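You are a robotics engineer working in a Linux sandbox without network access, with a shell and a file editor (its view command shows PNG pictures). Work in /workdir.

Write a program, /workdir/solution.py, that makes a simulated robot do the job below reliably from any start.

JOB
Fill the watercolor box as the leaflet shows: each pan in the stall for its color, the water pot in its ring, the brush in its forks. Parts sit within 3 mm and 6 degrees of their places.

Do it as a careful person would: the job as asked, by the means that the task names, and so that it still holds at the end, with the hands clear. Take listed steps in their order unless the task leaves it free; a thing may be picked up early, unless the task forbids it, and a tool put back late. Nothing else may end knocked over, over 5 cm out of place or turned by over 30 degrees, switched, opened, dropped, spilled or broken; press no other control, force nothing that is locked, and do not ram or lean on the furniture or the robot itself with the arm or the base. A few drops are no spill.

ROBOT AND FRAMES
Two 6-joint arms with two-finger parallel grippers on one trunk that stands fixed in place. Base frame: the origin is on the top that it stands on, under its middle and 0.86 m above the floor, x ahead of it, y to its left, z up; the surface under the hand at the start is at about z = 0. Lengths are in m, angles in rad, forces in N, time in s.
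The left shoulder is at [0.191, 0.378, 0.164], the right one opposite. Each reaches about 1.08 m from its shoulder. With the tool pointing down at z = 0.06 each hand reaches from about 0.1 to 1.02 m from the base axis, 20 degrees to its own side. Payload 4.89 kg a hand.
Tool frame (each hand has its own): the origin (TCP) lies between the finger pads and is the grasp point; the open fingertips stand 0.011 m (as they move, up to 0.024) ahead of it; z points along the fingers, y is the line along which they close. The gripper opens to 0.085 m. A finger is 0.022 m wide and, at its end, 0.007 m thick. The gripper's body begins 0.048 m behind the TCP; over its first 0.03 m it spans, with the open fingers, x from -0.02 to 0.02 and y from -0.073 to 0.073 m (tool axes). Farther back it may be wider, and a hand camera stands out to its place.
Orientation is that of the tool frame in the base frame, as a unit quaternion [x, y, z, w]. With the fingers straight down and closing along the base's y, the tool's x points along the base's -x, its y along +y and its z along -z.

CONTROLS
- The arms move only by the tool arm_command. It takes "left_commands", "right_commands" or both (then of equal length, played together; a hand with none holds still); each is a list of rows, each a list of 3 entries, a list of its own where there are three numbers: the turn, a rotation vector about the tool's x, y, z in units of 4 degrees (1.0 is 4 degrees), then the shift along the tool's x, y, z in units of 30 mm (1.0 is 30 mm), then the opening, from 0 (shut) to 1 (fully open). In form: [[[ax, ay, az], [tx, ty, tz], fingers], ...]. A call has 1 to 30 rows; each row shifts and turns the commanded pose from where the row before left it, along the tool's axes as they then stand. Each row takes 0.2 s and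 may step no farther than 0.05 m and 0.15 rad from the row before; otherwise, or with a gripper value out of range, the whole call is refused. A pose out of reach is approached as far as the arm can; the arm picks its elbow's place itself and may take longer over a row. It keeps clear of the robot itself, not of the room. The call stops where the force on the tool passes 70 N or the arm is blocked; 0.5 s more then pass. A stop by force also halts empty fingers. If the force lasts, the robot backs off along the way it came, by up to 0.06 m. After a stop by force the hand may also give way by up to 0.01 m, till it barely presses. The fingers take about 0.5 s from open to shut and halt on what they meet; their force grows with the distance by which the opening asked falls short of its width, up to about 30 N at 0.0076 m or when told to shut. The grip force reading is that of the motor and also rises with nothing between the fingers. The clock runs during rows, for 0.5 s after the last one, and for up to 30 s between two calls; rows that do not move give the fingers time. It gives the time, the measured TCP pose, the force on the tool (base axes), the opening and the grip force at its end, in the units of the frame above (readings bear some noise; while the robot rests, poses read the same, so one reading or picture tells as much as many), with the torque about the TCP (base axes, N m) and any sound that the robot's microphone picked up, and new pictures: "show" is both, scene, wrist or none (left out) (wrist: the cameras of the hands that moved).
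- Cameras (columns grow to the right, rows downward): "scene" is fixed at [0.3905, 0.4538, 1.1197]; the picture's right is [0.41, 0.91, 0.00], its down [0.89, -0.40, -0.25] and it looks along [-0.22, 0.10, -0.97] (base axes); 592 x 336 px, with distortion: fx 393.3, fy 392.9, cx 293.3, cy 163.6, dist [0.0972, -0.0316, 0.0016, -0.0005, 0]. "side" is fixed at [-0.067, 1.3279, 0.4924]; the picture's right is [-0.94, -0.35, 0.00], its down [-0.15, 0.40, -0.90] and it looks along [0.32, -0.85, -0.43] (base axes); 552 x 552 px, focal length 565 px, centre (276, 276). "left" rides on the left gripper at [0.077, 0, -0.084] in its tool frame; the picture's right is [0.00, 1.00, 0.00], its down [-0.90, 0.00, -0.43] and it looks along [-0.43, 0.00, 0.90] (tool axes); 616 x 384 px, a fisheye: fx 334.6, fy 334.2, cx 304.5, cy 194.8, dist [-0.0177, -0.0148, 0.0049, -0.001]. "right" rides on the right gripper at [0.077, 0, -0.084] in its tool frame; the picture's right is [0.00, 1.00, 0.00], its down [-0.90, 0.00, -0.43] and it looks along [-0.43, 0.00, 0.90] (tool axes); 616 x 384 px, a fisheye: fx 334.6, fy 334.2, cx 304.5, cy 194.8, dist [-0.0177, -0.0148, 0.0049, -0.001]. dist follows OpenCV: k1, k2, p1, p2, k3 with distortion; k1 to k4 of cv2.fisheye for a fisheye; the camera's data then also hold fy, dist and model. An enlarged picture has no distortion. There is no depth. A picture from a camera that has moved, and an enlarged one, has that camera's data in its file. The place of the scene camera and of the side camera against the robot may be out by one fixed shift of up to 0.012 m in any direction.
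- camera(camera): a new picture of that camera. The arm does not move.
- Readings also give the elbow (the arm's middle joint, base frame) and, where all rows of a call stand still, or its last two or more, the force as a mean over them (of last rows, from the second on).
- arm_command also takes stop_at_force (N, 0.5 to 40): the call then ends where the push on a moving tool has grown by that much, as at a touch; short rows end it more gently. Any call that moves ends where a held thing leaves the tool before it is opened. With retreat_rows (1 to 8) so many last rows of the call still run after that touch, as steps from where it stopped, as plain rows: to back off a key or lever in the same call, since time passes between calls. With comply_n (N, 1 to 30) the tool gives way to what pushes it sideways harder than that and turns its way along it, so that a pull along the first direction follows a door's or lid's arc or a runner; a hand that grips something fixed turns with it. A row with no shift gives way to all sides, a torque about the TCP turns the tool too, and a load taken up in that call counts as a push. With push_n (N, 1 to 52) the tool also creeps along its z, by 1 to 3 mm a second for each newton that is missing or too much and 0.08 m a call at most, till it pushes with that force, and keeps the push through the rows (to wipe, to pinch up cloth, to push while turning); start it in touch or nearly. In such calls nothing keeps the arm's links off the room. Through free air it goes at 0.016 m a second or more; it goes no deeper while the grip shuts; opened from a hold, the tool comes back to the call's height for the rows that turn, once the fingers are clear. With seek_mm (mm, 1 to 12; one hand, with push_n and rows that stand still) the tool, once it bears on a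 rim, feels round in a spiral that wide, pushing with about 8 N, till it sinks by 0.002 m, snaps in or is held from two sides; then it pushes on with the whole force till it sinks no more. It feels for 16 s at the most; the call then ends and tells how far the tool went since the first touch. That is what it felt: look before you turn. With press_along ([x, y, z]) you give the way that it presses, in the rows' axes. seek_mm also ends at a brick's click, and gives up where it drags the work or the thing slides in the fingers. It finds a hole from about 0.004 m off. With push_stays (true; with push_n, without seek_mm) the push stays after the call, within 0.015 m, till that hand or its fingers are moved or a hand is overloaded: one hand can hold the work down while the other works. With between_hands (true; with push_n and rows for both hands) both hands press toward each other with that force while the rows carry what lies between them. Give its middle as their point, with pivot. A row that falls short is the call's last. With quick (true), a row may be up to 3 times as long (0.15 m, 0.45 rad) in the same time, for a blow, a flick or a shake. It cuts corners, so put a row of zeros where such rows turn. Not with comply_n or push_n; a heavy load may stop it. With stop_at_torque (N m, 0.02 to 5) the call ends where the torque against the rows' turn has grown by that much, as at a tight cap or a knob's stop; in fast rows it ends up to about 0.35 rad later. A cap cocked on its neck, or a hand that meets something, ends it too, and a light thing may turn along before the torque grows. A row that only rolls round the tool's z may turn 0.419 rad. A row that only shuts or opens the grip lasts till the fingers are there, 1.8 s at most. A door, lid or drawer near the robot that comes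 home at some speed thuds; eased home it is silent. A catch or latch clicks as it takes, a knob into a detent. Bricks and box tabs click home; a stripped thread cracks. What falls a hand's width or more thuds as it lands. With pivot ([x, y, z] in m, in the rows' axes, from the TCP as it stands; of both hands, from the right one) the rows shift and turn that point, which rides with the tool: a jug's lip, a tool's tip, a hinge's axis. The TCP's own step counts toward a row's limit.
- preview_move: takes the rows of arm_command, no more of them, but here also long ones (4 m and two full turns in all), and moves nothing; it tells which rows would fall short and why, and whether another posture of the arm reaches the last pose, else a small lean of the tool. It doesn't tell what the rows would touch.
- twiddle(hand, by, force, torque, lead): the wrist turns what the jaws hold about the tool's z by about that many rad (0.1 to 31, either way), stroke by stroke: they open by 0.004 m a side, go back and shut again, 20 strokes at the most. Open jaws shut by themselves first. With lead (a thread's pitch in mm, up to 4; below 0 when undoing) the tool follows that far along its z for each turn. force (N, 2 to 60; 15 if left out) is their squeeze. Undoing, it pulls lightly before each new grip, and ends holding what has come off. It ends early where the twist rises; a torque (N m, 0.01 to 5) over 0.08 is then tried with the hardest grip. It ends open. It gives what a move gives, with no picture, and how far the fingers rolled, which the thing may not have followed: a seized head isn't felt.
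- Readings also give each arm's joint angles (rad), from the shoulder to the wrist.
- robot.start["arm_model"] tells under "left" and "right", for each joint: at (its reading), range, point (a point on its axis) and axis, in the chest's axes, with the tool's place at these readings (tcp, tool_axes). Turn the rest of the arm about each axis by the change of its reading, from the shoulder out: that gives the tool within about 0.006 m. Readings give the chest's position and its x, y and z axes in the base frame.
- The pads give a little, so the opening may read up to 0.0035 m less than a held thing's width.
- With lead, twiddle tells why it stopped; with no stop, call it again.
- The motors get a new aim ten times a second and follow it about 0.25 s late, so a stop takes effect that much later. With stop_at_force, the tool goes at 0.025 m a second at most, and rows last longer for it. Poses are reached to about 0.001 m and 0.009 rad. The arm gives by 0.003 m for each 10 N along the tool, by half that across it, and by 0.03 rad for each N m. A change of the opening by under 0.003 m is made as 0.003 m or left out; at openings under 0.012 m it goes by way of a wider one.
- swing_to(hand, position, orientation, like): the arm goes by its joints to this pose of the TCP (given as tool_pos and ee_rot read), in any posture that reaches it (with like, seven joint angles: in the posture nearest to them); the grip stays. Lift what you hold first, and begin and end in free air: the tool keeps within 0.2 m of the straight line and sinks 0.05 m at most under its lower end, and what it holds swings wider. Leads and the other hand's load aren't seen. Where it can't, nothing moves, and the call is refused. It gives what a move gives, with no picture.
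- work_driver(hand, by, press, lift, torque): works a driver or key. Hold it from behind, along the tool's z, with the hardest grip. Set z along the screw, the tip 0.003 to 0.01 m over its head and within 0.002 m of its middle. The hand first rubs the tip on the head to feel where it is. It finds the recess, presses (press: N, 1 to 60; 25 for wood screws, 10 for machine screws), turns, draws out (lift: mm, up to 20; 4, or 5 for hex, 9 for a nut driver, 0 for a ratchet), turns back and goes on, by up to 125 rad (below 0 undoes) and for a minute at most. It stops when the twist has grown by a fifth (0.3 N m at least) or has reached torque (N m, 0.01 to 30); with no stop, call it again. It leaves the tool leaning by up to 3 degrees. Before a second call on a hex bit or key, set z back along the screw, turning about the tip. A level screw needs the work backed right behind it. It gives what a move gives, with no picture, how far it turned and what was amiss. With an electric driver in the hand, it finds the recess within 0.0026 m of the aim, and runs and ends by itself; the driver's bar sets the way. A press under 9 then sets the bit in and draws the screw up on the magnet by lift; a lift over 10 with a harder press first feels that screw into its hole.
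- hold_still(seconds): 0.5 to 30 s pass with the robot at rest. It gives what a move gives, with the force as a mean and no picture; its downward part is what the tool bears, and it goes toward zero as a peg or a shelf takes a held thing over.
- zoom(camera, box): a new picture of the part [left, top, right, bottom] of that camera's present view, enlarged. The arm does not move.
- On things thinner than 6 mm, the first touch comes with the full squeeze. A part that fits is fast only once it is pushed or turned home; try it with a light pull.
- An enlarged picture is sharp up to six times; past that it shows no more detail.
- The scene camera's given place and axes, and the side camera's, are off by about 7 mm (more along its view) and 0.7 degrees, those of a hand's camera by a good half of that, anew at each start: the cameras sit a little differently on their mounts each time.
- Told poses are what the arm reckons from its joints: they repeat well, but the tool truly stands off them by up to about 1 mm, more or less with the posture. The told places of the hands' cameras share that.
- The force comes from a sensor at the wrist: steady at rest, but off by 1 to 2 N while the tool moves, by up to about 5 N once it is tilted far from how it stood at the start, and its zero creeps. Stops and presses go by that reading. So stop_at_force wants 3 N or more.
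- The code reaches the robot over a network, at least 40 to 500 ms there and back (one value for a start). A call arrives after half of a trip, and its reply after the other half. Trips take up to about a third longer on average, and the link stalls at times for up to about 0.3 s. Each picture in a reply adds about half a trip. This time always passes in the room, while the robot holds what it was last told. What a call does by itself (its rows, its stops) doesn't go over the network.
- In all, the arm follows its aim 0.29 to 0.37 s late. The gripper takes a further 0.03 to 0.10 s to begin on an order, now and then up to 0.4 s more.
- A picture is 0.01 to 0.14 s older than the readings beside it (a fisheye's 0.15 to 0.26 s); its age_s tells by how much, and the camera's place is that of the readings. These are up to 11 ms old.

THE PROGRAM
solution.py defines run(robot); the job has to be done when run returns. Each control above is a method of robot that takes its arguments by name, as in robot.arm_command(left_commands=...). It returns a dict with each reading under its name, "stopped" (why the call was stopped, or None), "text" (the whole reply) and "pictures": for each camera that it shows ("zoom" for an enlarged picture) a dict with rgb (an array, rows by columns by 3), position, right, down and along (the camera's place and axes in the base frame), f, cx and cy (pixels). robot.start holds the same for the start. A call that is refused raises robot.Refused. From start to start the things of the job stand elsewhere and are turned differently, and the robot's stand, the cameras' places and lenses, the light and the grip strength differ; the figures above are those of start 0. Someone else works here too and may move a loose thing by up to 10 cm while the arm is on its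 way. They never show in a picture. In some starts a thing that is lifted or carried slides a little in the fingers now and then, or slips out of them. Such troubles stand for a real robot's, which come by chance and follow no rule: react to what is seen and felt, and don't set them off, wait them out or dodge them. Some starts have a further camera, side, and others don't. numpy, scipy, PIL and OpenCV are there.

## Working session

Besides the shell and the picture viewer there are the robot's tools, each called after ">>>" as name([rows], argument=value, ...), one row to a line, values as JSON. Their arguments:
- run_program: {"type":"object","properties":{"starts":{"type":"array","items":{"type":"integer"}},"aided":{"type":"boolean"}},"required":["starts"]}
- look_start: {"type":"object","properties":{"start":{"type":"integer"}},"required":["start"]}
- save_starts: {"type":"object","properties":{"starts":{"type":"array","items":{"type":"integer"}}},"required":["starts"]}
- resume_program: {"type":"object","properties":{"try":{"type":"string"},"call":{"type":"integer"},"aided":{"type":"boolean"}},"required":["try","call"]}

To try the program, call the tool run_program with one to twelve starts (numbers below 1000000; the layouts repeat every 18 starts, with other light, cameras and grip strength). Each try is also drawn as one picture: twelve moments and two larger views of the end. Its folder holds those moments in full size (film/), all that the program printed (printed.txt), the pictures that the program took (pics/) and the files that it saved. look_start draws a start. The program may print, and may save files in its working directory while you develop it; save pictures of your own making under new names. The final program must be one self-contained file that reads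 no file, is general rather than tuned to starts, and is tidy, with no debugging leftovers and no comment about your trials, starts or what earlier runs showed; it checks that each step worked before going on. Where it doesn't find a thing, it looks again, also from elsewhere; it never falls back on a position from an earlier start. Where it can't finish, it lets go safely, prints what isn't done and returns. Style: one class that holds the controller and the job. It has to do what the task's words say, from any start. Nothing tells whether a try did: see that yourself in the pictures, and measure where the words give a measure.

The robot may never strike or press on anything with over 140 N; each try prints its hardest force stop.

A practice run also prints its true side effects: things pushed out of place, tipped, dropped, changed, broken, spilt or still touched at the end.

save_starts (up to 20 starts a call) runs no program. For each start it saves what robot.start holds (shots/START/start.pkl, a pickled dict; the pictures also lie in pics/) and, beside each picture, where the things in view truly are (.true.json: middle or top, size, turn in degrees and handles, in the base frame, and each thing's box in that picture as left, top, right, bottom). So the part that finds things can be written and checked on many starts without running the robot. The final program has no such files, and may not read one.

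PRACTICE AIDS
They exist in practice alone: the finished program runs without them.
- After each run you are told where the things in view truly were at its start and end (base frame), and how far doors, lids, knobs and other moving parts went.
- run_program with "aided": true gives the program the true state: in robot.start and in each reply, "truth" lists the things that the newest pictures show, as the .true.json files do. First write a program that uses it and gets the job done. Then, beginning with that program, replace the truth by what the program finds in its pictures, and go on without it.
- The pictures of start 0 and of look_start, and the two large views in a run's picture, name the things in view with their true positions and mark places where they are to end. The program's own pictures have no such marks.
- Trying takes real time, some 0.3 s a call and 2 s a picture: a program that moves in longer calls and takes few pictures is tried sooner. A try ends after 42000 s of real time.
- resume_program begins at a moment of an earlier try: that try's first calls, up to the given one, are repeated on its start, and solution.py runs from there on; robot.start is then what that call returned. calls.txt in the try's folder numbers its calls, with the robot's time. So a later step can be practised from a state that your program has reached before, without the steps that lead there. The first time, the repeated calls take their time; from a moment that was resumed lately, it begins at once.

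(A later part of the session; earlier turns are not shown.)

```bash
cd /workdir && ls && cat job.py
```

```text
__pycache__
ba.py
c1.py
cal.pkl
core0.py
data.py
dev.py
g1.py
g2.pkl
g2.py
g3.pkl
g3.py
g4.pkl
g4.py
g5.py
g6.py
g7.py
g8.py
he0.npy
job.py
lib.py
m1.py
m2.py
mont.py
pics
runs
sc.py
sc2.py
shots
show.py
solution.py
start0
t1.py
t1.sh
t1s.py
tr.py
v0.py
viz
"""Fills the watercolor box as its leaflet shows, with the left arm and its hand camera.

Poses are 4 x 4 matrices. A block is a 4 x 4 matrix that maps the cube [-1, 1]^3 onto a cuboid.
The box frame has its origin in the middle of the tray's floor, x toward the lid and z up.
"""
import functools
import itertools
from types import SimpleNamespace

import cv2
import numpy as np
from scipy.ndimage import gaussian_filter1d
from scipy.optimize import least_squares
from scipy.spatial.transform import Rotation, Slerp

MM = 0.001
UP = np.array([0.0, 0.0, 1.0])
CUBE = np.array(list(itertools.product((-1.0, 1.0), repeat=3)))


def unit(vectors):
    return vectors / np.maximum(np.linalg.norm(vectors, axis=-1, keepdims=True), 1e-15)


def turn(rotation_vector):
    return Rotation.from_rotvec(rotation_vector).as_matrix()


def pose(position=(0, 0, 0), axes=np.eye(3)):
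    matrix = np.eye(4)
    matrix[:3, :3], matrix[:3, 3] = axes, position
    return matrix


def spin(x=0, y=0, z=0):
    """A pure turn about x, then y, then z, in degrees."""
    return pose(axes=Rotation.from_euler("xyz", (x, y, z), degrees=True).as_matrix())


def nudge(step):
    return pose(step[:3], turn(step[3:6]))


def raised(poses, height):
    return pose(height * UP) @ poses


def apply(poses, points):
    return points @ np.swapaxes(poses[..., :3, :3], -1, -2) + poses[..., None, :3, 3]


def apart(first, second):
    """Distance and angle between poses."""
    step = np.linalg.inv(first) @ second
    return (np.linalg.norm(step[..., :3, 3], axis=-1),
            Rotation.from_matrix(step[..., :3, :3]).magnitude())


def best(scored):
    """Of (thing, score) pairs, the one with the highest score."""
    return max(scored, key=lambda pair: pair[1], default=(None, 0))


def pointing_down(yaw, lean):
    """The tool turned by yaw and leaning about its closing axis; lean > 0 lifts the camera."""
    return spin(y=lean, z=yaw) @ spin(y=180)


def block(x, y, z):
    """The block that spans three ranges given in mm."""
    spans = MM * np.array([x, y, z])
    return pose(spans.mean(1), np.diag(np.ptp(spans, axis=1) / 2))


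def separation(first, second):
    """How far blocks stand apart along their best separating axis; below 0 where they overlap."""
    edges = np.swapaxes(np.concatenate([first[:, :3, :3], second[:, :3, :3]], 2), 1, 2)
    crossed = np.cross(edges[:, :3, None], edges[:, None, 3:]).reshape(-1, 9, 3)
    axes = unit(np.concatenate([edges, crossed + 1e-13], 1))
    between = np.abs(axes @ (first - second)[:, :3, 3:])[..., 0]
    return (between - np.abs(axes @ np.swapaxes(edges, 1, 2)).sum(2)).max(1)


def hidden(eye, points, blocks):
    """Which points lie behind or in one of the blocks, seen from the eye."""
    inverse = np.linalg.inv(blocks)
    start = apply(inverse, eye[None])
    way = apply(inverse, points) - start + 1e-12
    low, high = (-1 - start) / way, (1 - start) / way
    enter, leave = np.minimum(low, high).max(2), np.maximum(low, high).min(2)
    return ((enter < leave) & (enter < 1) & (leave > 0)).any(0)


def rounded(x, y, z, radius):
    """Corner points of a block with rounded edges, in mm."""
    inner = [(low + radius, high - radius) for low, high in (x, y, z)]
    bulges = unit(np.array(list(itertools.product((0, 1), repeat=3))[1:]) * CUBE[:, None])
    return (apply(block(*inner), CUBE)[:, None] + MM * radius * bulges).reshape(-1, 3)


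def circle(radius, height):
    angles = np.linspace(0, 2 * np.pi, 36, endpoint=False)
    return MM * np.c_[radius * np.cos(angles), radius * np.sin(angles), np.full(36, height)]


def rod(*rings):
    """Points on a round rod along y with these (radius, y) rings."""
    return np.concatenate([circle(*ring)[:, [0, 2, 1]] for ring in rings])


def rectangle(x, y):
    return MM * np.array([(x[0], y[0], 0), (x[1], y[0], 0), (x[1], y[1], 0), (x[0], y[1], 0)])


# The leaflet's rows in the order of its steps, each from the ring's end: x in the box, colors.
ROWS = ((31, ("purple", "pink", "red", "orange", "yellow")),
        (-31, ("black", "brown", "green", "teal", "blue")))
# A fork stands at the end of stalls 0 and 3, so they are filled first, by the pans' long sides.
STALL_ORDER = (0, 3, 1, 2, 4)

# Colors as log(red / green) and log(blue / green) under white light.
TINTS = {"purple": (0.36, 0.68), "pink": (0.48, 0.22), "red": (1.05, -0.09),
         "orange": (0.57, -0.68), "yellow": (0.09, -1.15), "brown": (0.35, -0.22),
         "green": (-0.38, -0.75), "teal": (-0.82, 0.03), "blue": (-0.2, 0.73),
         "grey": (0.0, 0.0), "black": (0.0, 0.0), "wood": (0.15, -0.22), "oak": (0.24, -0.42)}

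FLOOR_HEIGHT = 12 * MM
RIM = rectangle((-59.5, 59.5), (-105.4, 105.4))
RIM_HEIGHT = 4 * MM
LID = rectangle((66.35, 160.3), (-108, 108))
WELLS = [rectangle((75.2, 153.35), (y - 30.07, y + 30.07)) for y in (-68.2, 0, 68.2)]
BOARD = block((-71, 170), (-310, 310), (-40, -4))
FIXTURES = np.array(
    [block((-900, 900), (-900, 900), (-90, -12)), BOARD,
     block((-62, 62), (-108, 108), (-9, 5.5)), block((62, 161), (-108, 108), (-9, 0.5)),
     block((1.5, 46.5), (-97.5, -52.5), (0, 8))]
    + [block((-8, 8), (y - 2.5, y + 2.5), (0, 20)) for y in (-20, 45)]
    + [block((-8, 8), (y - 1.3, y + 1.3), (0, 18)) for y in (-48, 73.3)])

CAMERA = pose((0.077, 0, -0.084), turn([0, -0.4456, 0])) @ spin(z=90)
FULLY_OPEN = 85 * MM

PAN = SimpleNamespace(
    body=block((-18, 18), (-12, 12), (-8, 8)),
    paint=np.maximum(rounded((-17.3, 17.3), (-11.3, 11.3), (2.9, 8), 1.4), (-1, -1, 4.3 * MM)),
    shell=rounded((-18, 18), (-12, 12), (-8, 4.3), 0.9),
    spot=MM * np.array([0, 0, 7.5]), area=(40, 1200),
    rests=[spin(), spin(x=25), spin(x=-25), spin(y=25), spin(y=-25), spin(z=90),
           spin(x=90), spin(x=-90), spin(y=90, z=90), spin(y=-90, z=90),
           spin(x=180), spin(x=180, z=90)])
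POT = SimpleNamespace(
    body=block((-19, 19), (-19, 19), (-17, 17)),
    wall=np.concatenate([circle(19, -17), circle(19, 16), circle(17.5, 17)]),
    rims=[circle(15.95, 16), circle(17.47, 17), circle(18.97, 16)], floor=circle(15.95, -14.3),
    spot=MM * np.array([0, 0, 17]), area=(250, 1600),
    rests=[spin()] + [spin(x=25, z=z) for z in range(0, 360, 60)]
    + [spin(x=90, z=z) for z in range(0, 360, 45)] + [spin(x=180)])
BRUSH = SimpleNamespace(
    body=block((-4.5, 4.5), (-58, 58), (-4.5, 4.5)),
    handle=rod((4.5, -18.5), (4.5, 52.5), (3, 57.2), (0.5, 57.6)),
    ferrule=rod((3.5, -39), (4.4, -18.5)),
    spot=MM * np.array([0, 19.5, 0]), area=(200, 1200),
    rests=[spin(z=90), spin(z=-90)])


class Job:
    """The arm's controller, the reading of its pictures and the job itself."""

    def __init__(self, robot):
        self.robot = robot
        self.state = robot.start
        self.lens = robot.start["pictures"]["left"]
        self.base = np.add(robot.start["arm_model"]["left"]["point"][0],
                           robot.start["chest position"])
        self.width = FULLY_OPEN
        self.camera_fix = np.eye(4)
        self.cast = np.zeros(2)
        self.box = None
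        self.held = None
        seats = [(f"{colors[k]} pan", PAN, colors[k], (x, 28 * k - 28, 8))
                 for x, colors in ROWS for k in STALL_ORDER]
        seats += [("water pot", POT, "grey", (24, -75, 17)),
                  ("brush", BRUSH, "red", (0, 12.6, 16.5))]
        self.parts = [SimpleNamespace(name=name, kind=kind, tint=tint, pose=None,
                                      seat=pose(MM * np.array(seat)))
                      for name, kind, tint, seat in seats]

    # ------------------------------------------------------------------ the hand

    def tool(self, hand="left"):
        return pose(self.state[f"{hand}_tool_pos"],
                    Rotation.from_quat(self.state[f"{hand}_ee_rot"]).as_matrix())

    @staticmethod
    def fingertip(width):
        """How far the fingertips stand ahead of the TCP at this opening."""
        return 0.024 - 0.057 + np.sqrt(0.057 ** 2 - (width / 2 - 0.005) ** 2)

    def hand(self, width):
        """The blocks of the hand in the tool frame, the pads first."""
        half, tip = width / 2 / MM, self.fingertip(width) / MM
        fingers = [block((-x, x), (side * half, side * (half + thick)), (tip - far, tip - near))
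                   for x, thick, near, far in ((11, 7.5, 0, 38), (11, 15, 10, 38), (18, 31, 34, 62))
                   for side in (-1, 1)]
        return np.array(fingers + [block((-20, 20), (-72, 72), (-105, -52)),
                                   block((-40, 40), (-40, 40), (-290, -90)),
                                   block((-56, 102), (-20, 20), (-128, -84))])

    # ------------------------------------------------------------------ pictures

    def view(self, picture):
        """What the fits need of an enlarged picture."""
        rgb = cv2.GaussianBlur(picture["rgb"].astype(np.float32), (0, 0), 1.0)
        axes = np.c_[picture["right"], picture["down"], picture["along"]]
        return SimpleNamespace(
            rgb=rgb, labels=None, focal=picture["f"],
            camera=pose(picture["position"], Rotation.from_matrix(axes).as_matrix()),
            centre=np.array([picture["cx"], picture["cy"]]),
            blocks=self.tool() @ self.hand(self.state["left_opening"])[:7])

    def look(self, points):
        """An enlarged picture of the hand camera that just holds these points."""
        lens = self.lens
        x, y, z = apply(np.linalg.inv(self.tool() @ CAMERA @ self.camera_fix), points).T
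        angle = np.minimum(np.arctan2(np.hypot(x, y), z), 0.8)
        radius = angle * np.polyval([*lens["dist"][::-1], 1], angle ** 2)
        pixels = unit(np.c_[x, y]) * radius[:, None] * lens["f"] + (lens["cx"], lens["cy"])
        size = np.array(lens["rgb"].shape[1::-1])
        window = np.r_[np.clip(pixels.min(0) - 4, 0, size - 40), np.clip(pixels.max(0) + 4, 40, size)]
        reply = self.robot.zoom(camera="left", box=window.astype(int).tolist())
        return self.view(reply["pictures"]["zoom"])

    def eye(self, view):
        return (view.camera @ self.camera_fix)[:3, 3]

    def project(self, view, points):
        local = apply(np.linalg.inv(view.camera @ self.camera_fix), points)
        return local[..., :2] / np.maximum(local[..., 2:], 0.01) * view.focal + view.centre

    def on_level(self, view, pixels, height):
        """The points at this height that the pixels show."""
        camera = view.camera @ self.camera_fix
        rays = np.c_[(pixels - view.centre) / view.focal, np.ones(len(pixels))] @ camera[:3, :3].T
        return camera[:3, 3] + rays * (height - camera[2, 3]) / np.minimum(rays[:, 2:], -0.05)

    @staticmethod
    def sample(image, pixels):
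        values = cv2.remap(image, pixels.astype(np.float32), None, cv2.INTER_LINEAR,
                           borderMode=cv2.BORDER_REPLICATE)
        return values.reshape(*pixels.shape[:2], -1)

    @staticmethod
    def inside(view, pixels, margin=6):
        return ((pixels > margin) & (pixels < np.subtract(view.rgb.shape[1::-1], margin))).all(-1)

    @staticmethod
    def chroma(rgb):
        levels = np.log(rgb + 8)
        return levels[..., ::2] - levels[..., 1:2]

    def classify(self, rgb):
        """For each pixel, the number of the known color nearest to it."""
        names = list(TINTS)
        chroma, grey = self.chroma(rgb) - self.cast.astype(np.float32), rgb.mean(-1)
        labels = np.argmin([(chroma[..., 0] - a) ** 2 + (chroma[..., 1] - b) ** 2
                            for a, b in TINTS.values()], 0).astype(np.uint8)
        labels[(labels == names.index("grey")) & (grey < 62)] = names.index("black")
        labels[(labels == names.index("brown")) & (grey > 160)] = names.index("orange")
        return labels

    @staticmethod
    def among(labels, *tints):
        return np.array([name in tints for name in TINTS])[labels]

    # ------------------------------------------------------------------ fitting outlines

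    def silhouette(self, view, where, points):
        """The outline of a convex solid, anticlockwise as the camera sees it."""
        pixels = self.project(view, apply(where, points)).astype(np.float32)
        return points[cv2.convexHull(pixels, clockwise=True, returnPoints=False)[:, 0]]

    def trace(self, view, where, loop, cue, blocks=(), ends=None):
        """Points along a loop that the view shows, with the picture's normals out of the loop."""
        ways = (np.roll(loop, -1, 0) if ends is None else ends) - loop
        spans = self.project(view, apply(where, loop + ways)) - self.project(view, apply(where, loop))
        lengths = np.linalg.norm(spans, axis=1) + 1e-9
        along = np.arange(0.5, 60) / 60 * lengths.sum()
        index = np.searchsorted(lengths.cumsum(), along)
        share = 1 - (lengths.cumsum()[index] - along) / lengths[index]
        points = loop[index] + share[:, None] * ways[index]
        placed = apply(where, points)
        seen = (self.inside(view, self.project(view, placed))
                & ~hidden(self.eye(view), placed, np.array([*view.blocks, *blocks])))
        normals = unit(spans[index][:, ::-1] * (-1, 1))
        return points[seen], normals[seen], cue

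    def box_outline(self, view, where, rough=False):
        eye = apply(np.linalg.inv(where), self.eye(view)[None])[0]
        ends = np.roll(RIM, -1, 0)
        tops = RIM_HEIGHT * UP * (np.cross(ends - RIM, eye - RIM)[:, 2:] < 0)
        blocks = [part.pose @ part.kind.body for part in self.parts if part.pose is not None]
        loops = [(RIM + tops, ends + tops), (LID, None)] + [(well[::-1], None) for well in WELLS]
        return [self.trace(view, where, loop, self.brightness, blocks, ends) for loop, ends in loops]

    @staticmethod
    def brightness(rgb):
        return rgb.mean(-1, keepdims=True)

    @staticmethod
    def likeness(*colors):
        """A cue that is 0 on these colors, shaded or not, and falls with any other."""
        def cue(rgb):
            shades = [np.clip(rgb @ color / (color @ color), 0, 1.4)[..., None] * color for color in colors]
            return -np.linalg.norm(rgb - shades, axis=-1, keepdims=True).min(0)
        return cue

    def lit(self, tint, level):
        """A known color as it shows in this light."""
        color = np.exp(np.insert(TINTS[tint] + self.cast, 1, 0))
        return color * (level + 8) / color.max() - 8

    def paint_cue(self, view, where, points, tint):
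        """The likeness to the color that a painted solid has in this view."""
        low, high = points.min(0), points.max(0)
        grid = np.array(list(itertools.product(np.linspace(0.1, 0.9, 7), repeat=3)))
        pixels = self.project(view, apply(where, low + grid * (high - low)))
        columns, rows = pixels[self.inside(view, pixels)].astype(int).T
        painted = self.among(self.classify(view.rgb[rows, columns]), tint)
        if painted.sum() < 8:
            return lambda rgb: 0 * rgb[..., :1]
        color = np.median(view.rgb[rows, columns][painted], 0)
        shaded = self.lit(tint, color.max())
        return self.likeness(color, (color + shaded) / 2, shaded)

    def part_outline(self, part, view, where, rough=False):
        blocks = [other.pose @ other.kind.body for other in self.parts
                  if other is not part and other.pose is not None]
        eye = apply(np.linalg.inv(where), self.eye(view)[None])[0]

        def region(*tints):
            return lambda rgb: 50.0 * self.among(self.classify(rgb), *tints)[..., None]

        def solid(points, cue, *own):
            return self.trace(view, where, self.silhouette(view, where, points), cue,
                              blocks + [where @ piece for piece in own])

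        if part.kind is PAN:
            shell, paint = block((-17.7, 17.7), (-11.7, 11.7), (-8, 4.1)), block((-18, 18), (-12, 12), (4.4, 8.5))
            if rough:
                return [solid(PAN.paint, region(part.tint), shell),
                        solid(np.r_[PAN.paint, PAN.shell], region(part.tint, "grey", "black"))]
            return [solid(PAN.paint, self.paint_cue(view, where, PAN.paint, part.tint), shell),
                    solid(PAN.shell, self.likeness(self.lit("grey", 255)), paint)]
        if part.kind is BRUSH:
            cue = region(part.tint, "pink") if rough else self.paint_cue(view, where, BRUSH.handle, part.tint)
            return [solid(BRUSH.handle, cue), solid(BRUSH.ferrule, None)]
        if eye[2] < 50 * MM:
            return [solid(POT.wall, None)]
        points, normals, cue = self.trace(view, where, POT.floor, self.brightness, blocks)
        mouth = points + (eye - points) * (17 * MM - points[:, 2:]) / (eye[2] - points[:, 2:])
        seen = np.linalg.norm(mouth[:, :2], axis=1) < 15.3 * MM
        wall, outward, _ = solid(POT.wall, None)
        low = wall[:, 2] < 10 * MM
        outline = [(points[seen], normals[seen], cue), (wall[low], outward[low], None)]
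        # The rim's three circles lie too close together to be told apart from afar.
        if rough:
            return outline + [solid(circle(17.8, 16.5), region("grey", "black")), solid(circle(16.8, 16.5), None)]
        return outline + [solid(rim, None) for rim in POT.rims]

    def edges(self, view, where, outline, reach):
        """The picture's edges within reach of an outline: points, pixels, normals and offsets."""
        scale = view.focal / np.linalg.norm(self.eye(view) - where[:3, 3])
        span = max(reach * scale, 2.0)
        steps = np.arange(-int(span) - 2, int(span) + 3)
        found, tried = [np.zeros((0, 8))], 0
        for points, normals, cue in outline:
            if not len(points):
                continue
            pixels = self.project(view, apply(where, points))
            lines = pixels[:, None] + steps[:, None] * normals[:, None]
            sideways = normals[:, None, ::-1] * (1, -1)
            rgb = np.mean([self.sample(view.rgb, lines + k * sideways) for k in (-2, 0, 2)], 0)
            values = gaussian_filter1d(cue(rgb) if cue else rgb, span / 6, axis=1, mode="nearest")
            slope = (values[:, :-2] - values[:, 2:]) / 2
            slope = slope[..., 0] if cue else np.sqrt((slope ** 2).mean(2))
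            peaks = (slope[:, 1:-1] >= slope[:, :-2]) & (slope[:, 1:-1] >= slope[:, 2:])
            liking = peaks * np.maximum(slope[:, 1:-1], 0) * np.exp(-(steps[2:-2] / span) ** 2)
            pick, each = liking.argmax(1), np.arange(len(points))
            before, peak, after = (slope[each, pick + k] for k in range(3))
            offsets = steps[2 + pick] + (after - before) / np.maximum(4 * peak - 2 * before - 2 * after, 1e-6)
            sound = peaks[each, pick] & (peak * np.hypot(1.5, span / 6) > 1.2)
            found.append(np.c_[points, pixels + offsets[:, None] * normals, normals, offsets][sound])
            tried += len(points)
        points, pixels, normals, offsets = np.split(np.concatenate(found), (3, 5, 7), 1)
        return SimpleNamespace(view=view, points=points, pixels=pixels, normals=normals, tried=tried,
                               scale=scale, hits=(np.abs(offsets) < max(1, 0.4 * MM * scale)).sum())

    def fit(self, guess, outline, views, reaches, spread):
        """The pose at which an outline best meets the views' edges, and the share that it meets.

        The edges are sought within each of the reaches (mm) in turn. spread is how far the guess
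        may be out along and about its own axes.
        """
        def marks_near(where, reach):
            return [self.edges(view, where, outline(view, where, reach > 1.2), reach * MM) for view in views]

        def misses(marks, step):
            where = guess @ nudge(step)
            return np.concatenate([
                ((self.project(m.view, apply(where, m.points)) - m.pixels) * m.normals).sum(1)
                / np.hypot(0.4, 0.08 * MM * m.scale) for m in marks])

        step, spread = np.zeros(6), np.array(spread)
        for reach in reaches:
            marks, leeway = marks_near(guess @ nudge(step), reach), 1 + 2 * reach
            for _ in range(3):
                miss = misses(marks, step)
                slopes = np.stack([misses(marks, step + 1e-6 * axis) - miss for axis in np.eye(6)]) / 1e-6
                weighted = slopes / (leeway ** 2 + miss ** 2) / 4
                step = step - np.linalg.solve(weighted @ slopes.T + np.diag(spread ** -2),
                                              weighted @ miss + step / spread ** 2)
        marks = marks_near(guess @ nudge(step), 0.6)
        return guess @ nudge(step), sum(m.hits for m in marks) / max(sum(m.tried for m in marks), 40)

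    def fit_part(self, part, guess, views, reaches=(5, 3, 2, 1.3, 0.8, 0.5),
                 spread=(0.003, 0.003, 0.003, 0.2, 0.2, 0.2)):
        outline = functools.partial(self.part_outline, part)
        found = self.fit(guess, outline, views, reaches, spread)
        # The pot's three rim circles are easily taken for one another.
        for shake in np.random.default_rng(0).normal(0, np.repeat([MM, 0.05], 3), (20 * (part.kind is POT), 6)):
            if 0.25 < found[1] < 0.88:
                found = best([found, self.fit(found[0] @ nudge(shake), outline, views, (1.1, 0.7, 0.5), spread)])
        return found

    # ------------------------------------------------------------------ finding things

    def spot_box(self, view):
        """The rough pose of the white box with its black rim in a view, and how well it matches."""
        cell, middle = 2 * MM, np.array([50 * MM, 0, 0])
        corner = self.on_level(view, np.divide([view.rgb.shape[1::-1]], 2), FLOOR_HEIGHT)[0] - (0.3, 0.3, 0)
        ground = corner + cell * np.dstack([*np.mgrid[:300, :300], np.zeros((300, 300))])
        pixels = self.project(view, ground)
        plan, seen = np.log(8 + self.sample(view.rgb, pixels)[..., 2]), self.inside(view, pixels)
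        plan = np.where(seen, plan, np.median(plan[seen]))
        matches = []
        for yaw in range(0, 360, 3):
            pattern = np.full((181, 181), np.float32(-1))
            for shape, level in ((rectangle((-75, 175), (-125, 125)), 0.45),
                                 (rectangle((-63, 67), (-109, 109)), 0.0), (RIM, 0.9), (LID, 1.0)):
                cells = apply(spin(z=yaw), shape - middle)[:, 1::-1] / cell + 90
                cv2.fillConvexPoly(pattern, np.int32(16 * cells), level, shift=4)
            pattern = np.where(pattern < 0, 0, pattern - pattern[pattern >= 0].mean())
            _, match, _, (column, row) = cv2.minMaxLoc(cv2.matchTemplate(plan, pattern, cv2.TM_CCORR))
            matches.append((pose(ground[row + 90, column + 90]) @ spin(z=yaw) @ pose(-middle), match))
        first = np.argmax([match for _, match in matches])
        quarters = [best([matches[(first + quarter + k) % 120] for k in range(-2, 3)])[0]
                    for quarter in range(0, 120, 30)]
        return best(self.fit(guess, self.box_outline, [view], (6, 4, 2, 1, 0.5),
                             (0.01, 0.01, 0.01, 0.01, 0.01, 0.05)) for guess in quarters)

    def calibrate(self, sightings):
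        """Sets the box's pose and the camera's place on the hand so that the sightings agree."""
        corners, guess = np.r_[RIM, LID[[0, 3]]], self.box
        seen = [self.project(view, apply(where, corners)) for view, where in sightings]

        def misses(step):
            self.box, self.camera_fix = guess @ nudge(step), nudge(step[6:])
            angles = [(self.project(view, apply(self.box, corners)) - pixels) / view.focal
                      for (view, _), pixels in zip(sightings, seen)]
            return np.r_[np.ravel(angles) / 0.002, step / np.repeat([0.02, 0.001, 0.05, 0.004, 0.008], [3, 2, 1, 3, 3])]

        misses(least_squares(misses, np.zeros(12), loss="soft_l1", x_scale=MM).x)

    def guesses(self, part, view):
        """For each patch of the part's color and size in a view, the poses that it may have."""
        if view.labels is None:
            view.labels = self.classify(view.rgb)
        kind = part.kind
        mask = self.among(view.labels, part.tint, *["black"] * (kind is POT))
        scale = view.focal / self.eye(view)[2]
        disc = cv2.getStructuringElement(
            cv2.MORPH_ELLIPSE, [int((12 if kind is POT else 1.2) * MM * scale) | 1] * 2)
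        mask = cv2.morphologyEx(mask.astype(np.uint8), cv2.MORPH_OPEN, disc)
        patches = []
        for contour in cv2.findContours(mask, cv2.RETR_LIST, cv2.CHAIN_APPROX_SIMPLE)[0]:
            hull = cv2.convexHull(contour)[:, 0]
            flat = (self.on_level(view, hull, self.box[2, 3] + 0.01)[:, :2] / MM).astype(np.float32)
            area = cv2.contourArea(flat)
            if not (kind.area[0] < area < kind.area[1] and self.inside(view, hull, 2).all()):
                continue
            centre, (length, breadth), angle = cv2.minAreaRect(flat)
            centre = np.r_[MM * np.array(centre), self.box[2, 3] + 0.01]
            off_board = np.abs(apply(np.linalg.inv(self.box @ BOARD), centre[None])[0]) - 1
            if ((off_board * np.diag(BOARD)[:3])[:2].max() > 0.15
                    or hidden(self.eye(view), centre[None], view.blocks)[0]):
                continue
            poses = []
            for rest in kind.rests:
                axes = spin(z=angle + 90 * (length < breadth)) @ rest
                spot = apply(axes, kind.spot[None])[0]
                height = self.box[2, 3] - 0.004 + spot[2] - apply(axes @ kind.body, CUBE)[:, 2].min()
                poses.append(pose(self.on_level(view, self.project(view, centre[None]), height)[0] - spot) @ axes)
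            patches.append((area, poses))
        return [poses for _, poses in sorted(patches, key=lambda patch: -patch[0])[:5]]

    def detect(self, part, views):
        """The pose of a part that best explains the views, and its score."""
        patches = [poses for view in views for poses in self.guesses(part, view)]
        fits = []
        for index in range(len(part.kind.rests)):
            for poses in patches:
                showing = [view for view in views
                           if self.inside(view, self.project(view, poses[index][None, :3, 3]))[0]]
                if showing:
                    fits.append(self.fit_part(part, poses[index], showing))
            if best(fits)[1] > (0.7 if index > 3 else 0.85):
                break
        return best(fits)
```

```bash
cd /workdir && cat core0.py
```

```text
import itertools
import cv2
import numpy as np
from scipy.optimize import least_squares
from scipy.spatial.transform import Rotation
UP = np.array([0.0, 0.0, 1.0])
def unit(v): return v / np.maximum(np.linalg.norm(v, axis=-1, keepdims=True), 1e-12)
def turn(v): return Rotation.from_rotvec(v).as_matrix()
def pose(position=(0, 0, 0), axes=None):
    T = np.eye(4); T[:3, 3] = position
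    if axes is not None: T[:3, :3] = axes
    return T
def apply(T, points): return np.asarray(points, float) @ np.swapaxes(T[..., :3, :3], -1, -2) + T[..., None, :3, 3]
def corners(half): return np.array(list(itertools.product((-1, 1), repeat=3))) * half
def tool_axes(yaw, lean):
    return turn(UP*np.radians(yaw)) @ turn([0, np.radians(lean), 0]) @ np.diag([-1., 1, -1])
class Core:
    def __init__(s, robot):
        s.robot=robot; s.r=robot.start; s.grip=1.0
        s.base=np.add(robot.start['arm_model']['left']['point'][0], robot.start['chest position'])
        s.lens=robot.start['pictures']['left']
        s.mount=pose([0.077,0,-0.084],Rotation.from_matrix(np.array([[0,1,0],[-0.9023,0,-0.431],[-0.431,0,0.9023]]).T).as_matrix())
    def tool(s,h='left'): return pose(s.r[h+'_tool_pos'],Rotation.from_quat(s.r[h+'_ee_rot']).as_matrix())
    def arm(s,T):
        z=T[:,:3,2]; W=T[:,:3,3]-0.242*z; d=W-s.base; r=np.hypot(d[:,0],d[:,1])
        h=np.arctan2(d[:,1],d[:,0])+np.arcsin(np.minimum(1,0.134/r))
        fw=np.c_[np.cos(h),np.sin(h),0*h]; lat=np.cross(fw,UP)
        d5=unit(np.cross(lat,z)); w1=W-0.1*d5-s.base
        u=(w1*fw).sum(1);v=w1[:,2];D=np.hypot(u,v)
        a=np.arctan2(u,v)-np.arccos(np.clip((0.425**2+D*D-0.392**2)/(2*0.425*D),-1,1))
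        up=fw*np.sin(a)[:,None]+np.outer(np.cos(a),UP)
        roll=np.arctan2((np.cross(d5,T[:,:3,0])*z).sum(1),-(d5*T[:,:3,0]).sum(1))
        return W,lat,d5,up,roll,(r>0.15)&(D>0.13)&(D<0.8)&(abs(roll)<2.98)&(abs(h)<2.9)
    def body(s,lat,up):
        b=np.broadcast_to(s.base,lat.shape)
        return [(b-0.13*UP,b+0.02*UP,0.064),(b+0.04*lat,b+0.163*lat,0.04),(b+0.138*lat,b+0.138*lat+0.4*up,0.052)]
    def spheres(s,T,w=0.085):
        W,lat,d5,up,roll,ok=s.arm(T)
        S=[[0,0,z,0.04] for z in(-0.29,-0.242,-0.21,-0.18,-0.15,-0.125)]+[[0.083,0,-0.104,0.02],[-0.045,0,-0.105,0.02]]
        for g in(-1,1): S+=[[0,g*0.058,-0.075,0.022],[0,g*(0.016+w/2),-0.04,0.022],[0,g*(0.006+w/2),0.005,0.013]]
        S=np.array(S)
        P=np.concatenate([apply(T,S[:,:3]),np.stack([W-0.12*d5,W-0.1*d5-0.147*lat,W-0.1*d5-0.1*lat],1)],1)
        return P,np.r_[S[:,3],0.04,0.04,0.04],s.body(lat,up),ok
    @staticmethod
    def segd(P,a,b):
        v=(b-a)[:,None];d=P-a[:,None]
        t=np.clip((d*v).sum(2)/(v*v).sum(2),0,1)[...,None]
        return np.linalg.norm(d-t*v,axis=2)
    def selfc(s,T,w=0.085):
        P,rad,body,ok=s.spheres(T,w)
        return np.where(ok,np.min([(s.segd(P,a,b)-r-rad).min(1) for a,b,r in body],0)-0.032,-1)
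    def world(s,T):
        P,rad,_,_=s.spheres(T)
        out=np.maximum(np.maximum(P[...,0]-0.40,0.17-P[...,1]),P[...,1]-0.88)
        floor=np.clip(0.05+1.7*out,0.05,0.28)
        slope=(out>0)&(P[...,2]<0.30)
        return (np.where(slope,(P[...,2]-0.05-1.7*out)/1.97,P[...,2]-floor)-rad).min(1)
    def path(s,A,B,bulge,rise,unlean,n=40):
        t=np.linspace(0,1,n)[:,None]; hump=np.minimum(1,2.5*np.sin(np.pi*t))
        E=np.stack([A,B]); d=E[:,:3,3]-s.base
        th=np.arctan2(d[:,1],d[:,0]); r=np.hypot(d[:,0],d[:,1])
        mix=lambda v:v[0]*(1-t)+v[1]*t
        T=np.tile(np.eye(4),(n,1,1))
        rr=mix(r)+np.maximum(0,bulge-mix(r))*hump
        T[:,:3,3]=s.base+np.c_[rr*np.cos(mix(th)),rr*np.sin(mix(th)),mix(d[:,2])+rise*hump]
        z=np.einsum('nij,nj->ni',turn(-th[:,None]*UP),E[:,:3,2])
        z=mix(z)*(1-unlean*hump*[1,1,0])
        z=unit(np.einsum('nij,nj->ni',turn(mix(th)*UP),z)); T[:,:3,2]=z
        d5=s.arm(T)[2]; roll=mix(s.arm(E)[4])
        T[:,:3,0]=-(d5*np.cos(roll)+np.cross(d5,z)*np.sin(roll)); T[:,:3,1]=np.cross(z,T[:,:3,0])
        return T
    def route(s,A,B):
        E=np.stack([A,B]); c0=min(0,s.selfc(E).min())-0.002; w0=min(0.01,s.world(E).min()-0.002)
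        for rise,unlean,bulge in itertools.product((0,0.05,0.12,0.2),(0,1),(0,0.26,0.32)):
            T=s.path(A,B,bulge,rise,unlean)
            if s.selfc(T).min()>=c0 and s.world(T).min()>=w0: return T
    def rows(s,T,step=0.04,ang=0.12):
        D=np.linalg.inv(T[:-1])@T[1:]
        cost=np.maximum(np.linalg.norm(D[:,:3,3],axis=1)/step,Rotation.from_matrix(D[:,:3,:3]).magnitude()/ang)
        u=np.r_[0,np.cumsum(cost+1e-9)]; k=np.linspace(0,u[-1],int(np.ceil(u[-1]))+1)
        from scipy.spatial.transform import Slerp
        R=Slerp(u,Rotation.from_matrix(T[:,:3,:3]))(k); p=np.stack([np.interp(k,u,T[:,i,3]) for i in range(3)],1)
        return [[((R[i].inv()*R[i+1]).as_rotvec()/np.radians(4)).tolist(),(R[i].inv().apply(p[i+1]-p[i])/0.03).tolist(),s.grip] for i in range(len(k)-1)]
    def go(s,B,show=None):
        T=s.route(s.tool(),B)
        if T is None: print('no route',B[:3,3]); return False
        rows=s.rows(T)+[[[0,0,0],[0,0,0],s.grip]]*2
        for i in range(0,len(rows),30):
            s.r=s.robot.arm_command(left_commands=rows[i:i+30])
        e=np.linalg.inv(B)@s.tool()
        err=np.linalg.norm(e[:3,3]),Rotation.from_matrix(e[:3,:3]).magnitude()
        if err[0]>0.003 or err[1]>0.02 or s.r['stopped']: print('short',B[:3,3],err,s.r['stopped'],s.selfc(T).min())
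        return True
    def viewpose(s,target,dist,yaw,lean,off=12):
        R=tool_axes(yaw,lean); d=R@turn([0,-np.radians(25.5-off),0])@UP
        return pose(target-dist*d-R@s.mount[:3,3],R)
    def hidden(s,T,target):
        _,lat,_,up,_,_=s.arm(T); c=(T@s.mount)[:,:3,3]
        P=c[:,None]+np.linspace(0,1,12)[:,None]*(target-c)[:,None]
        return np.min([(s.segd(P,a,b)-max(r,0.06)).min(1) for a,b,r in s.body(lat,up)],0)
    def zoom(s,pts,margin=4):
        X=apply(np.linalg.inv(s.tool()@s.mount),pts); m=s.lens
        K=np.array([[m['f'],0,m['cx']],[0,m['fy'],m['cy']],[0,0,1]])
        uv=cv2.fisheye.distortPoints((X[:,:2]/X[:,2:])[None],K,np.array(m['dist'],float))[0]
        lo=uv.min(0)-margin;hi=uv.max(0)+margin
        return s.robot.zoom(camera='left',box=[int(max(0,lo[0])),int(max(0,lo[1])),int(min(616,hi[0])),int(min(384,hi[1]))])
```

```bash
cd /workdir && cat dev.py && cat data.py && cat show.py && cat solution.py && cat shots/0/pics/*left*.true.json | head -c 1500; ls shots/0 shots/0/pics
```

```text
import importlib,job,time
from job import *
from data import *
from show import sheet
np.set_printoptions(precision=2,suppress=True,linewidth=200)
def mk(J,e,w=0.085):
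    J.state=dict(left_tool_pos=e['tool'][:3,3],left_ee_rot=Rotation.from_matrix(e['tool'][:3,:3]).as_quat(),left_opening=e.get('w',w))
    return J.view(e['pic'])
def draw(J,v,where,outline,im=None,k=1):
    if im is None: im=cv2.resize(v.rgb,None,fx=k,fy=k).clip(0,255).astype('uint8')
    m=J.edges(v,where,outline,0.6*MM)
    for p,n,c in outline:
        for u in J.project(v,apply(where,p)): cv2.circle(im,tuple(np.int32(((u+.5)*k-.5)*16)),20,(255,0,255),-1,cv2.LINE_AA,4)
    for u in m.pixels: cv2.circle(im,tuple(np.int32(((u+.5)*k-.5)*16)),16,(0,255,0),-1,cv2.LINE_AA,4)
    return im
def setup(k):
    log,tr=load(k);J=Job(SimpleNamespace(start=start(k)))
    S=[mk(J,e) for e in log if e['tag']=='szoom'];C=[mk(J,e) for e in log if e['tag']=='calib']
    r=[J.spot_box(v) for v in S];B,s=max(r,key=lambda x:x[1])
    J.box=pose(B[:3,3])@spin(z=np.degrees(np.arctan2(B[1,0],B[0,0])))
    r2=[J.spot_box(v) for v in C];r+=r2
    J.calibrate([(v,x[0]) for v,x in zip(S+C,r) if x[1]>.6]);s2=0
    g=apply(J.box,np.array([[[x,y,0] for x in(.07,.08,.15)for y in np.linspace(-.1,.1,20)]]))
    px=np.concatenate([J.sample(v.rgb,J.project(v,g))[0][J.inside(v,J.project(v,g))[0]] for v in S+C])
    J.cast=np.median(J.chroma(px[px.max(1)<240]),0)
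    print(k,np.array([x[1] for x in r]),J.box[:3,3]*1000,Rotation.from_matrix(J.box[:3,:3]).as_rotvec()*1000,round(s2,2),J.camera_fix[:3,3]*1000,J.cast)
    return J,log,tr,S
if __name__=='__main__':
    out={}
    for k in range(18):
        J,log,tr,S=setup(k);out[k]=(J.box,J.camera_fix,J.cast)
    pickle.dump(out,open('cal.pkl','wb'))
import pickle,glob,numpy as np
def load(k):
    d=[g for g in glob.glob(f'/workdir/runs/0*_start{k}') if g.split('/')[-1][:3] in('008','009','010')][0]
    return pickle.load(open(d+'/log.pkl','rb'))
def start(k): return pickle.load(open(f'/workdir/shots/{k}/start.pkl','rb'))
import pickle,sys,numpy as np,cv2
def sheet(ims,cols,out,size=None):
    if size: ims=[cv2.resize(i,(size,int(size*i.shape[0]/i.shape[1])),interpolation=cv2.INTER_AREA) for i in ims]
    H=max(i.shape[0] for i in ims);W=max(i.shape[1] for i in ims)
    rows=-(-len(ims)//cols); m=np.zeros((rows*H,cols*W,3),np.uint8)
    for k,i in enumerate(ims): m[k//cols*H:k//cols*H+i.shape[0],k%cols*W:k%cols*W+i.shape[1]]=i
    cv2.imwrite(out,m[...,::-1])
import sys,pickle
sys.path.insert(0,'/workdir')
from core0 import *
def run(robot):
    s=Core(robot); log=[]; truth={}
    def keep(r,tag,**kw):
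        log.append(dict(tag=tag,pic=list(r['pictures'].values())[0],tool=s.tool(),**kw))
        for t in r.get('truth',[]): truth[(t['name'],tuple(t['centre']))]=t
    for t in robot.start['truth']: truth[(t['name'],tuple(t['centre']))]=t
    A=s.tool('right'); B=pose([0.36,-0.2,0.34],A[:3,:3])
    s.r=robot.arm_command(right_commands=s.rows(np.stack([A,pose([A[0,3],A[1,3],0.35],A[:3,:3]),B])))
    for y in (0.80,0.62,0.42,0.24):
        s.go(pose([0.33,y,0.30],tool_axes(0,19)))
        keep(robot.camera(camera='left'),'survey')
        keep(s.zoom(corners([0.16,0.13,0.0])+[0.28,y,0.01]),'szoom')
    s.go(pose([0.33,0.53,0.31],tool_axes(0,-20)))
    keep(robot.zoom(camera='left',box=[130,0,490,300]),'leaflet')
    tray=np.array([0.232,0.52,0.015])
    for dist,yaw,lean in ((0.28,0,10),(0.28,-45,25),(0.28,0,35),(0.28,90,45),(0.28,90,15),(0.3,-80,-10),(0.3,-60,-30)):
        T=s.viewpose(tray,dist,yaw,lean)
        if s.selfc(T[None])[0]<0 or s.world(T[None])[0]<0: print('skip',yaw,lean,s.selfc(T[None]),s.world(T[None])); continue
        if s.go(T): keep(s.zoom(corners([0.065,0.11,0.005])+tray),'calib')
    parts=sorted([t for t in truth.values() if t['name'] in('paint pan','water pot','pocket brush')],key=lambda t:-t['centre'][1])
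    for t in parts:
        c=np.array(t['centre']); 
        C=np.array([s.viewpose(c,d,y,l) for d in(0.2,0.26) for y in range(-180,180,20) for l in(-20,0,15,30,45)])
        C=C[(s.selfc(C)>0.003)&(s.world(C)>0.01)&(s.hidden(C,c)>0.025)]
        dirs=unit((C@s.mount)[:,:3,3]-c); seen=[]
        for k in range(2):
            cost=np.abs(s.arm(C)[4]-s.arm(s.tool()[None])[4])+3*np.linalg.norm(C[:,:3,3]-c,axis=1)+3*(1-dirs[:,2])
            for d in seen: cost+=10*(dirs@d>np.cos(0.5))
            for i in np.argsort(cost)[:5]:
                if s.go(C[i]):
                    seen.append(dirs[i]); keep(s.zoom(corners([0.03,0.07 if 'brush' in t['name'] else 0.03,0.01])+c),'part',thing=t); break
    pickle.dump((log,list(truth.values())),open('log.pkl','wb'))

{"time_s": 0.0, "things": [{"name": "paint pan", "centre": [0.253, 0.667, 0.016], "size": [0.024, 0.036, 0.016], "yaw": 130.0, "tilt": 0, "foot_top_z": [0.008, 0.024], "box": [105, 28, 146, 70]}, {"name": "paint pan", "centre": [0.352, 0.668, 0.016], "size": [0.024, 0.036, 0.016], "yaw": 97.0, "tilt": 0, "foot_top_z": [0.008, 0.024], "box": [118, 108, 148, 142]}, {"name": "paint pan", "centre": [0.269, 0.22, 0.016], "size": [0.024, 0.036, 0.016], "yaw": -75.0, "tilt": 0, "foot_top_z": [0.008, 0.024], "box": [-52, 95, -33, 124]}, {"name": "paint pan", "centre": [0.144, 0.762, 0.008], "size": [0.024, 0.036, 0.016], "yaw": -3.0, "tilt": 0, "foot_top_z": [0.0, 0.016], "box": [177, -61, 217, -33]}, {"name": "paint pan", "centre": [0.328, 0.8, 0.016], "size": [0.024, 0.036, 0.016], "yaw": 77.0, "tilt": 0, "foot_top_z": [0.008, 0.024], "box": [217, 80, 245, 118]}, {"name": "paint pan", "centre": [0.233, 0.312, 0.016], "size": [0.024, 0.036, 0.016], "yaw": 23.0, "tilt": 0, "foot_top_z": [0.008, 0.024], "box": [-36, 67, -14,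 98]}, {"name": "paint pan", "centre": [0.223, 0.803, 0.016], "size": [0.024, 0.036, 0.016], "yaw": 164.0, "tilt": 0, "foot_top_z": [0.008, 0.024], "box": [210, -7, 251, 25]}, {"name": "paint pan", "centre": [0.177, 0.222, 0.016], "size": [0.024, 0.036, 0.016], "yaw": -161.0, "tilt": 0, "foot_top_z": [0.008, 0.024], "box": [-45, 55, -38, 70]}, {"name": "paint pan", "centre": [0.148, 0.834, 0.013], "size": [0.024, 0.036, 0.016], "yaw": -101.0, "tilt": 16, "foot_top_shots/0:
pics
start.pkl

shots/0/pics:
000_left.json
000_left.png
000_left.true.json
000_right.json
000_right.png
000_right.true.json
000_scene.json
000_scene.png
000_scene.true.json
000_side.json
000_side.png
000_side.true.json
```

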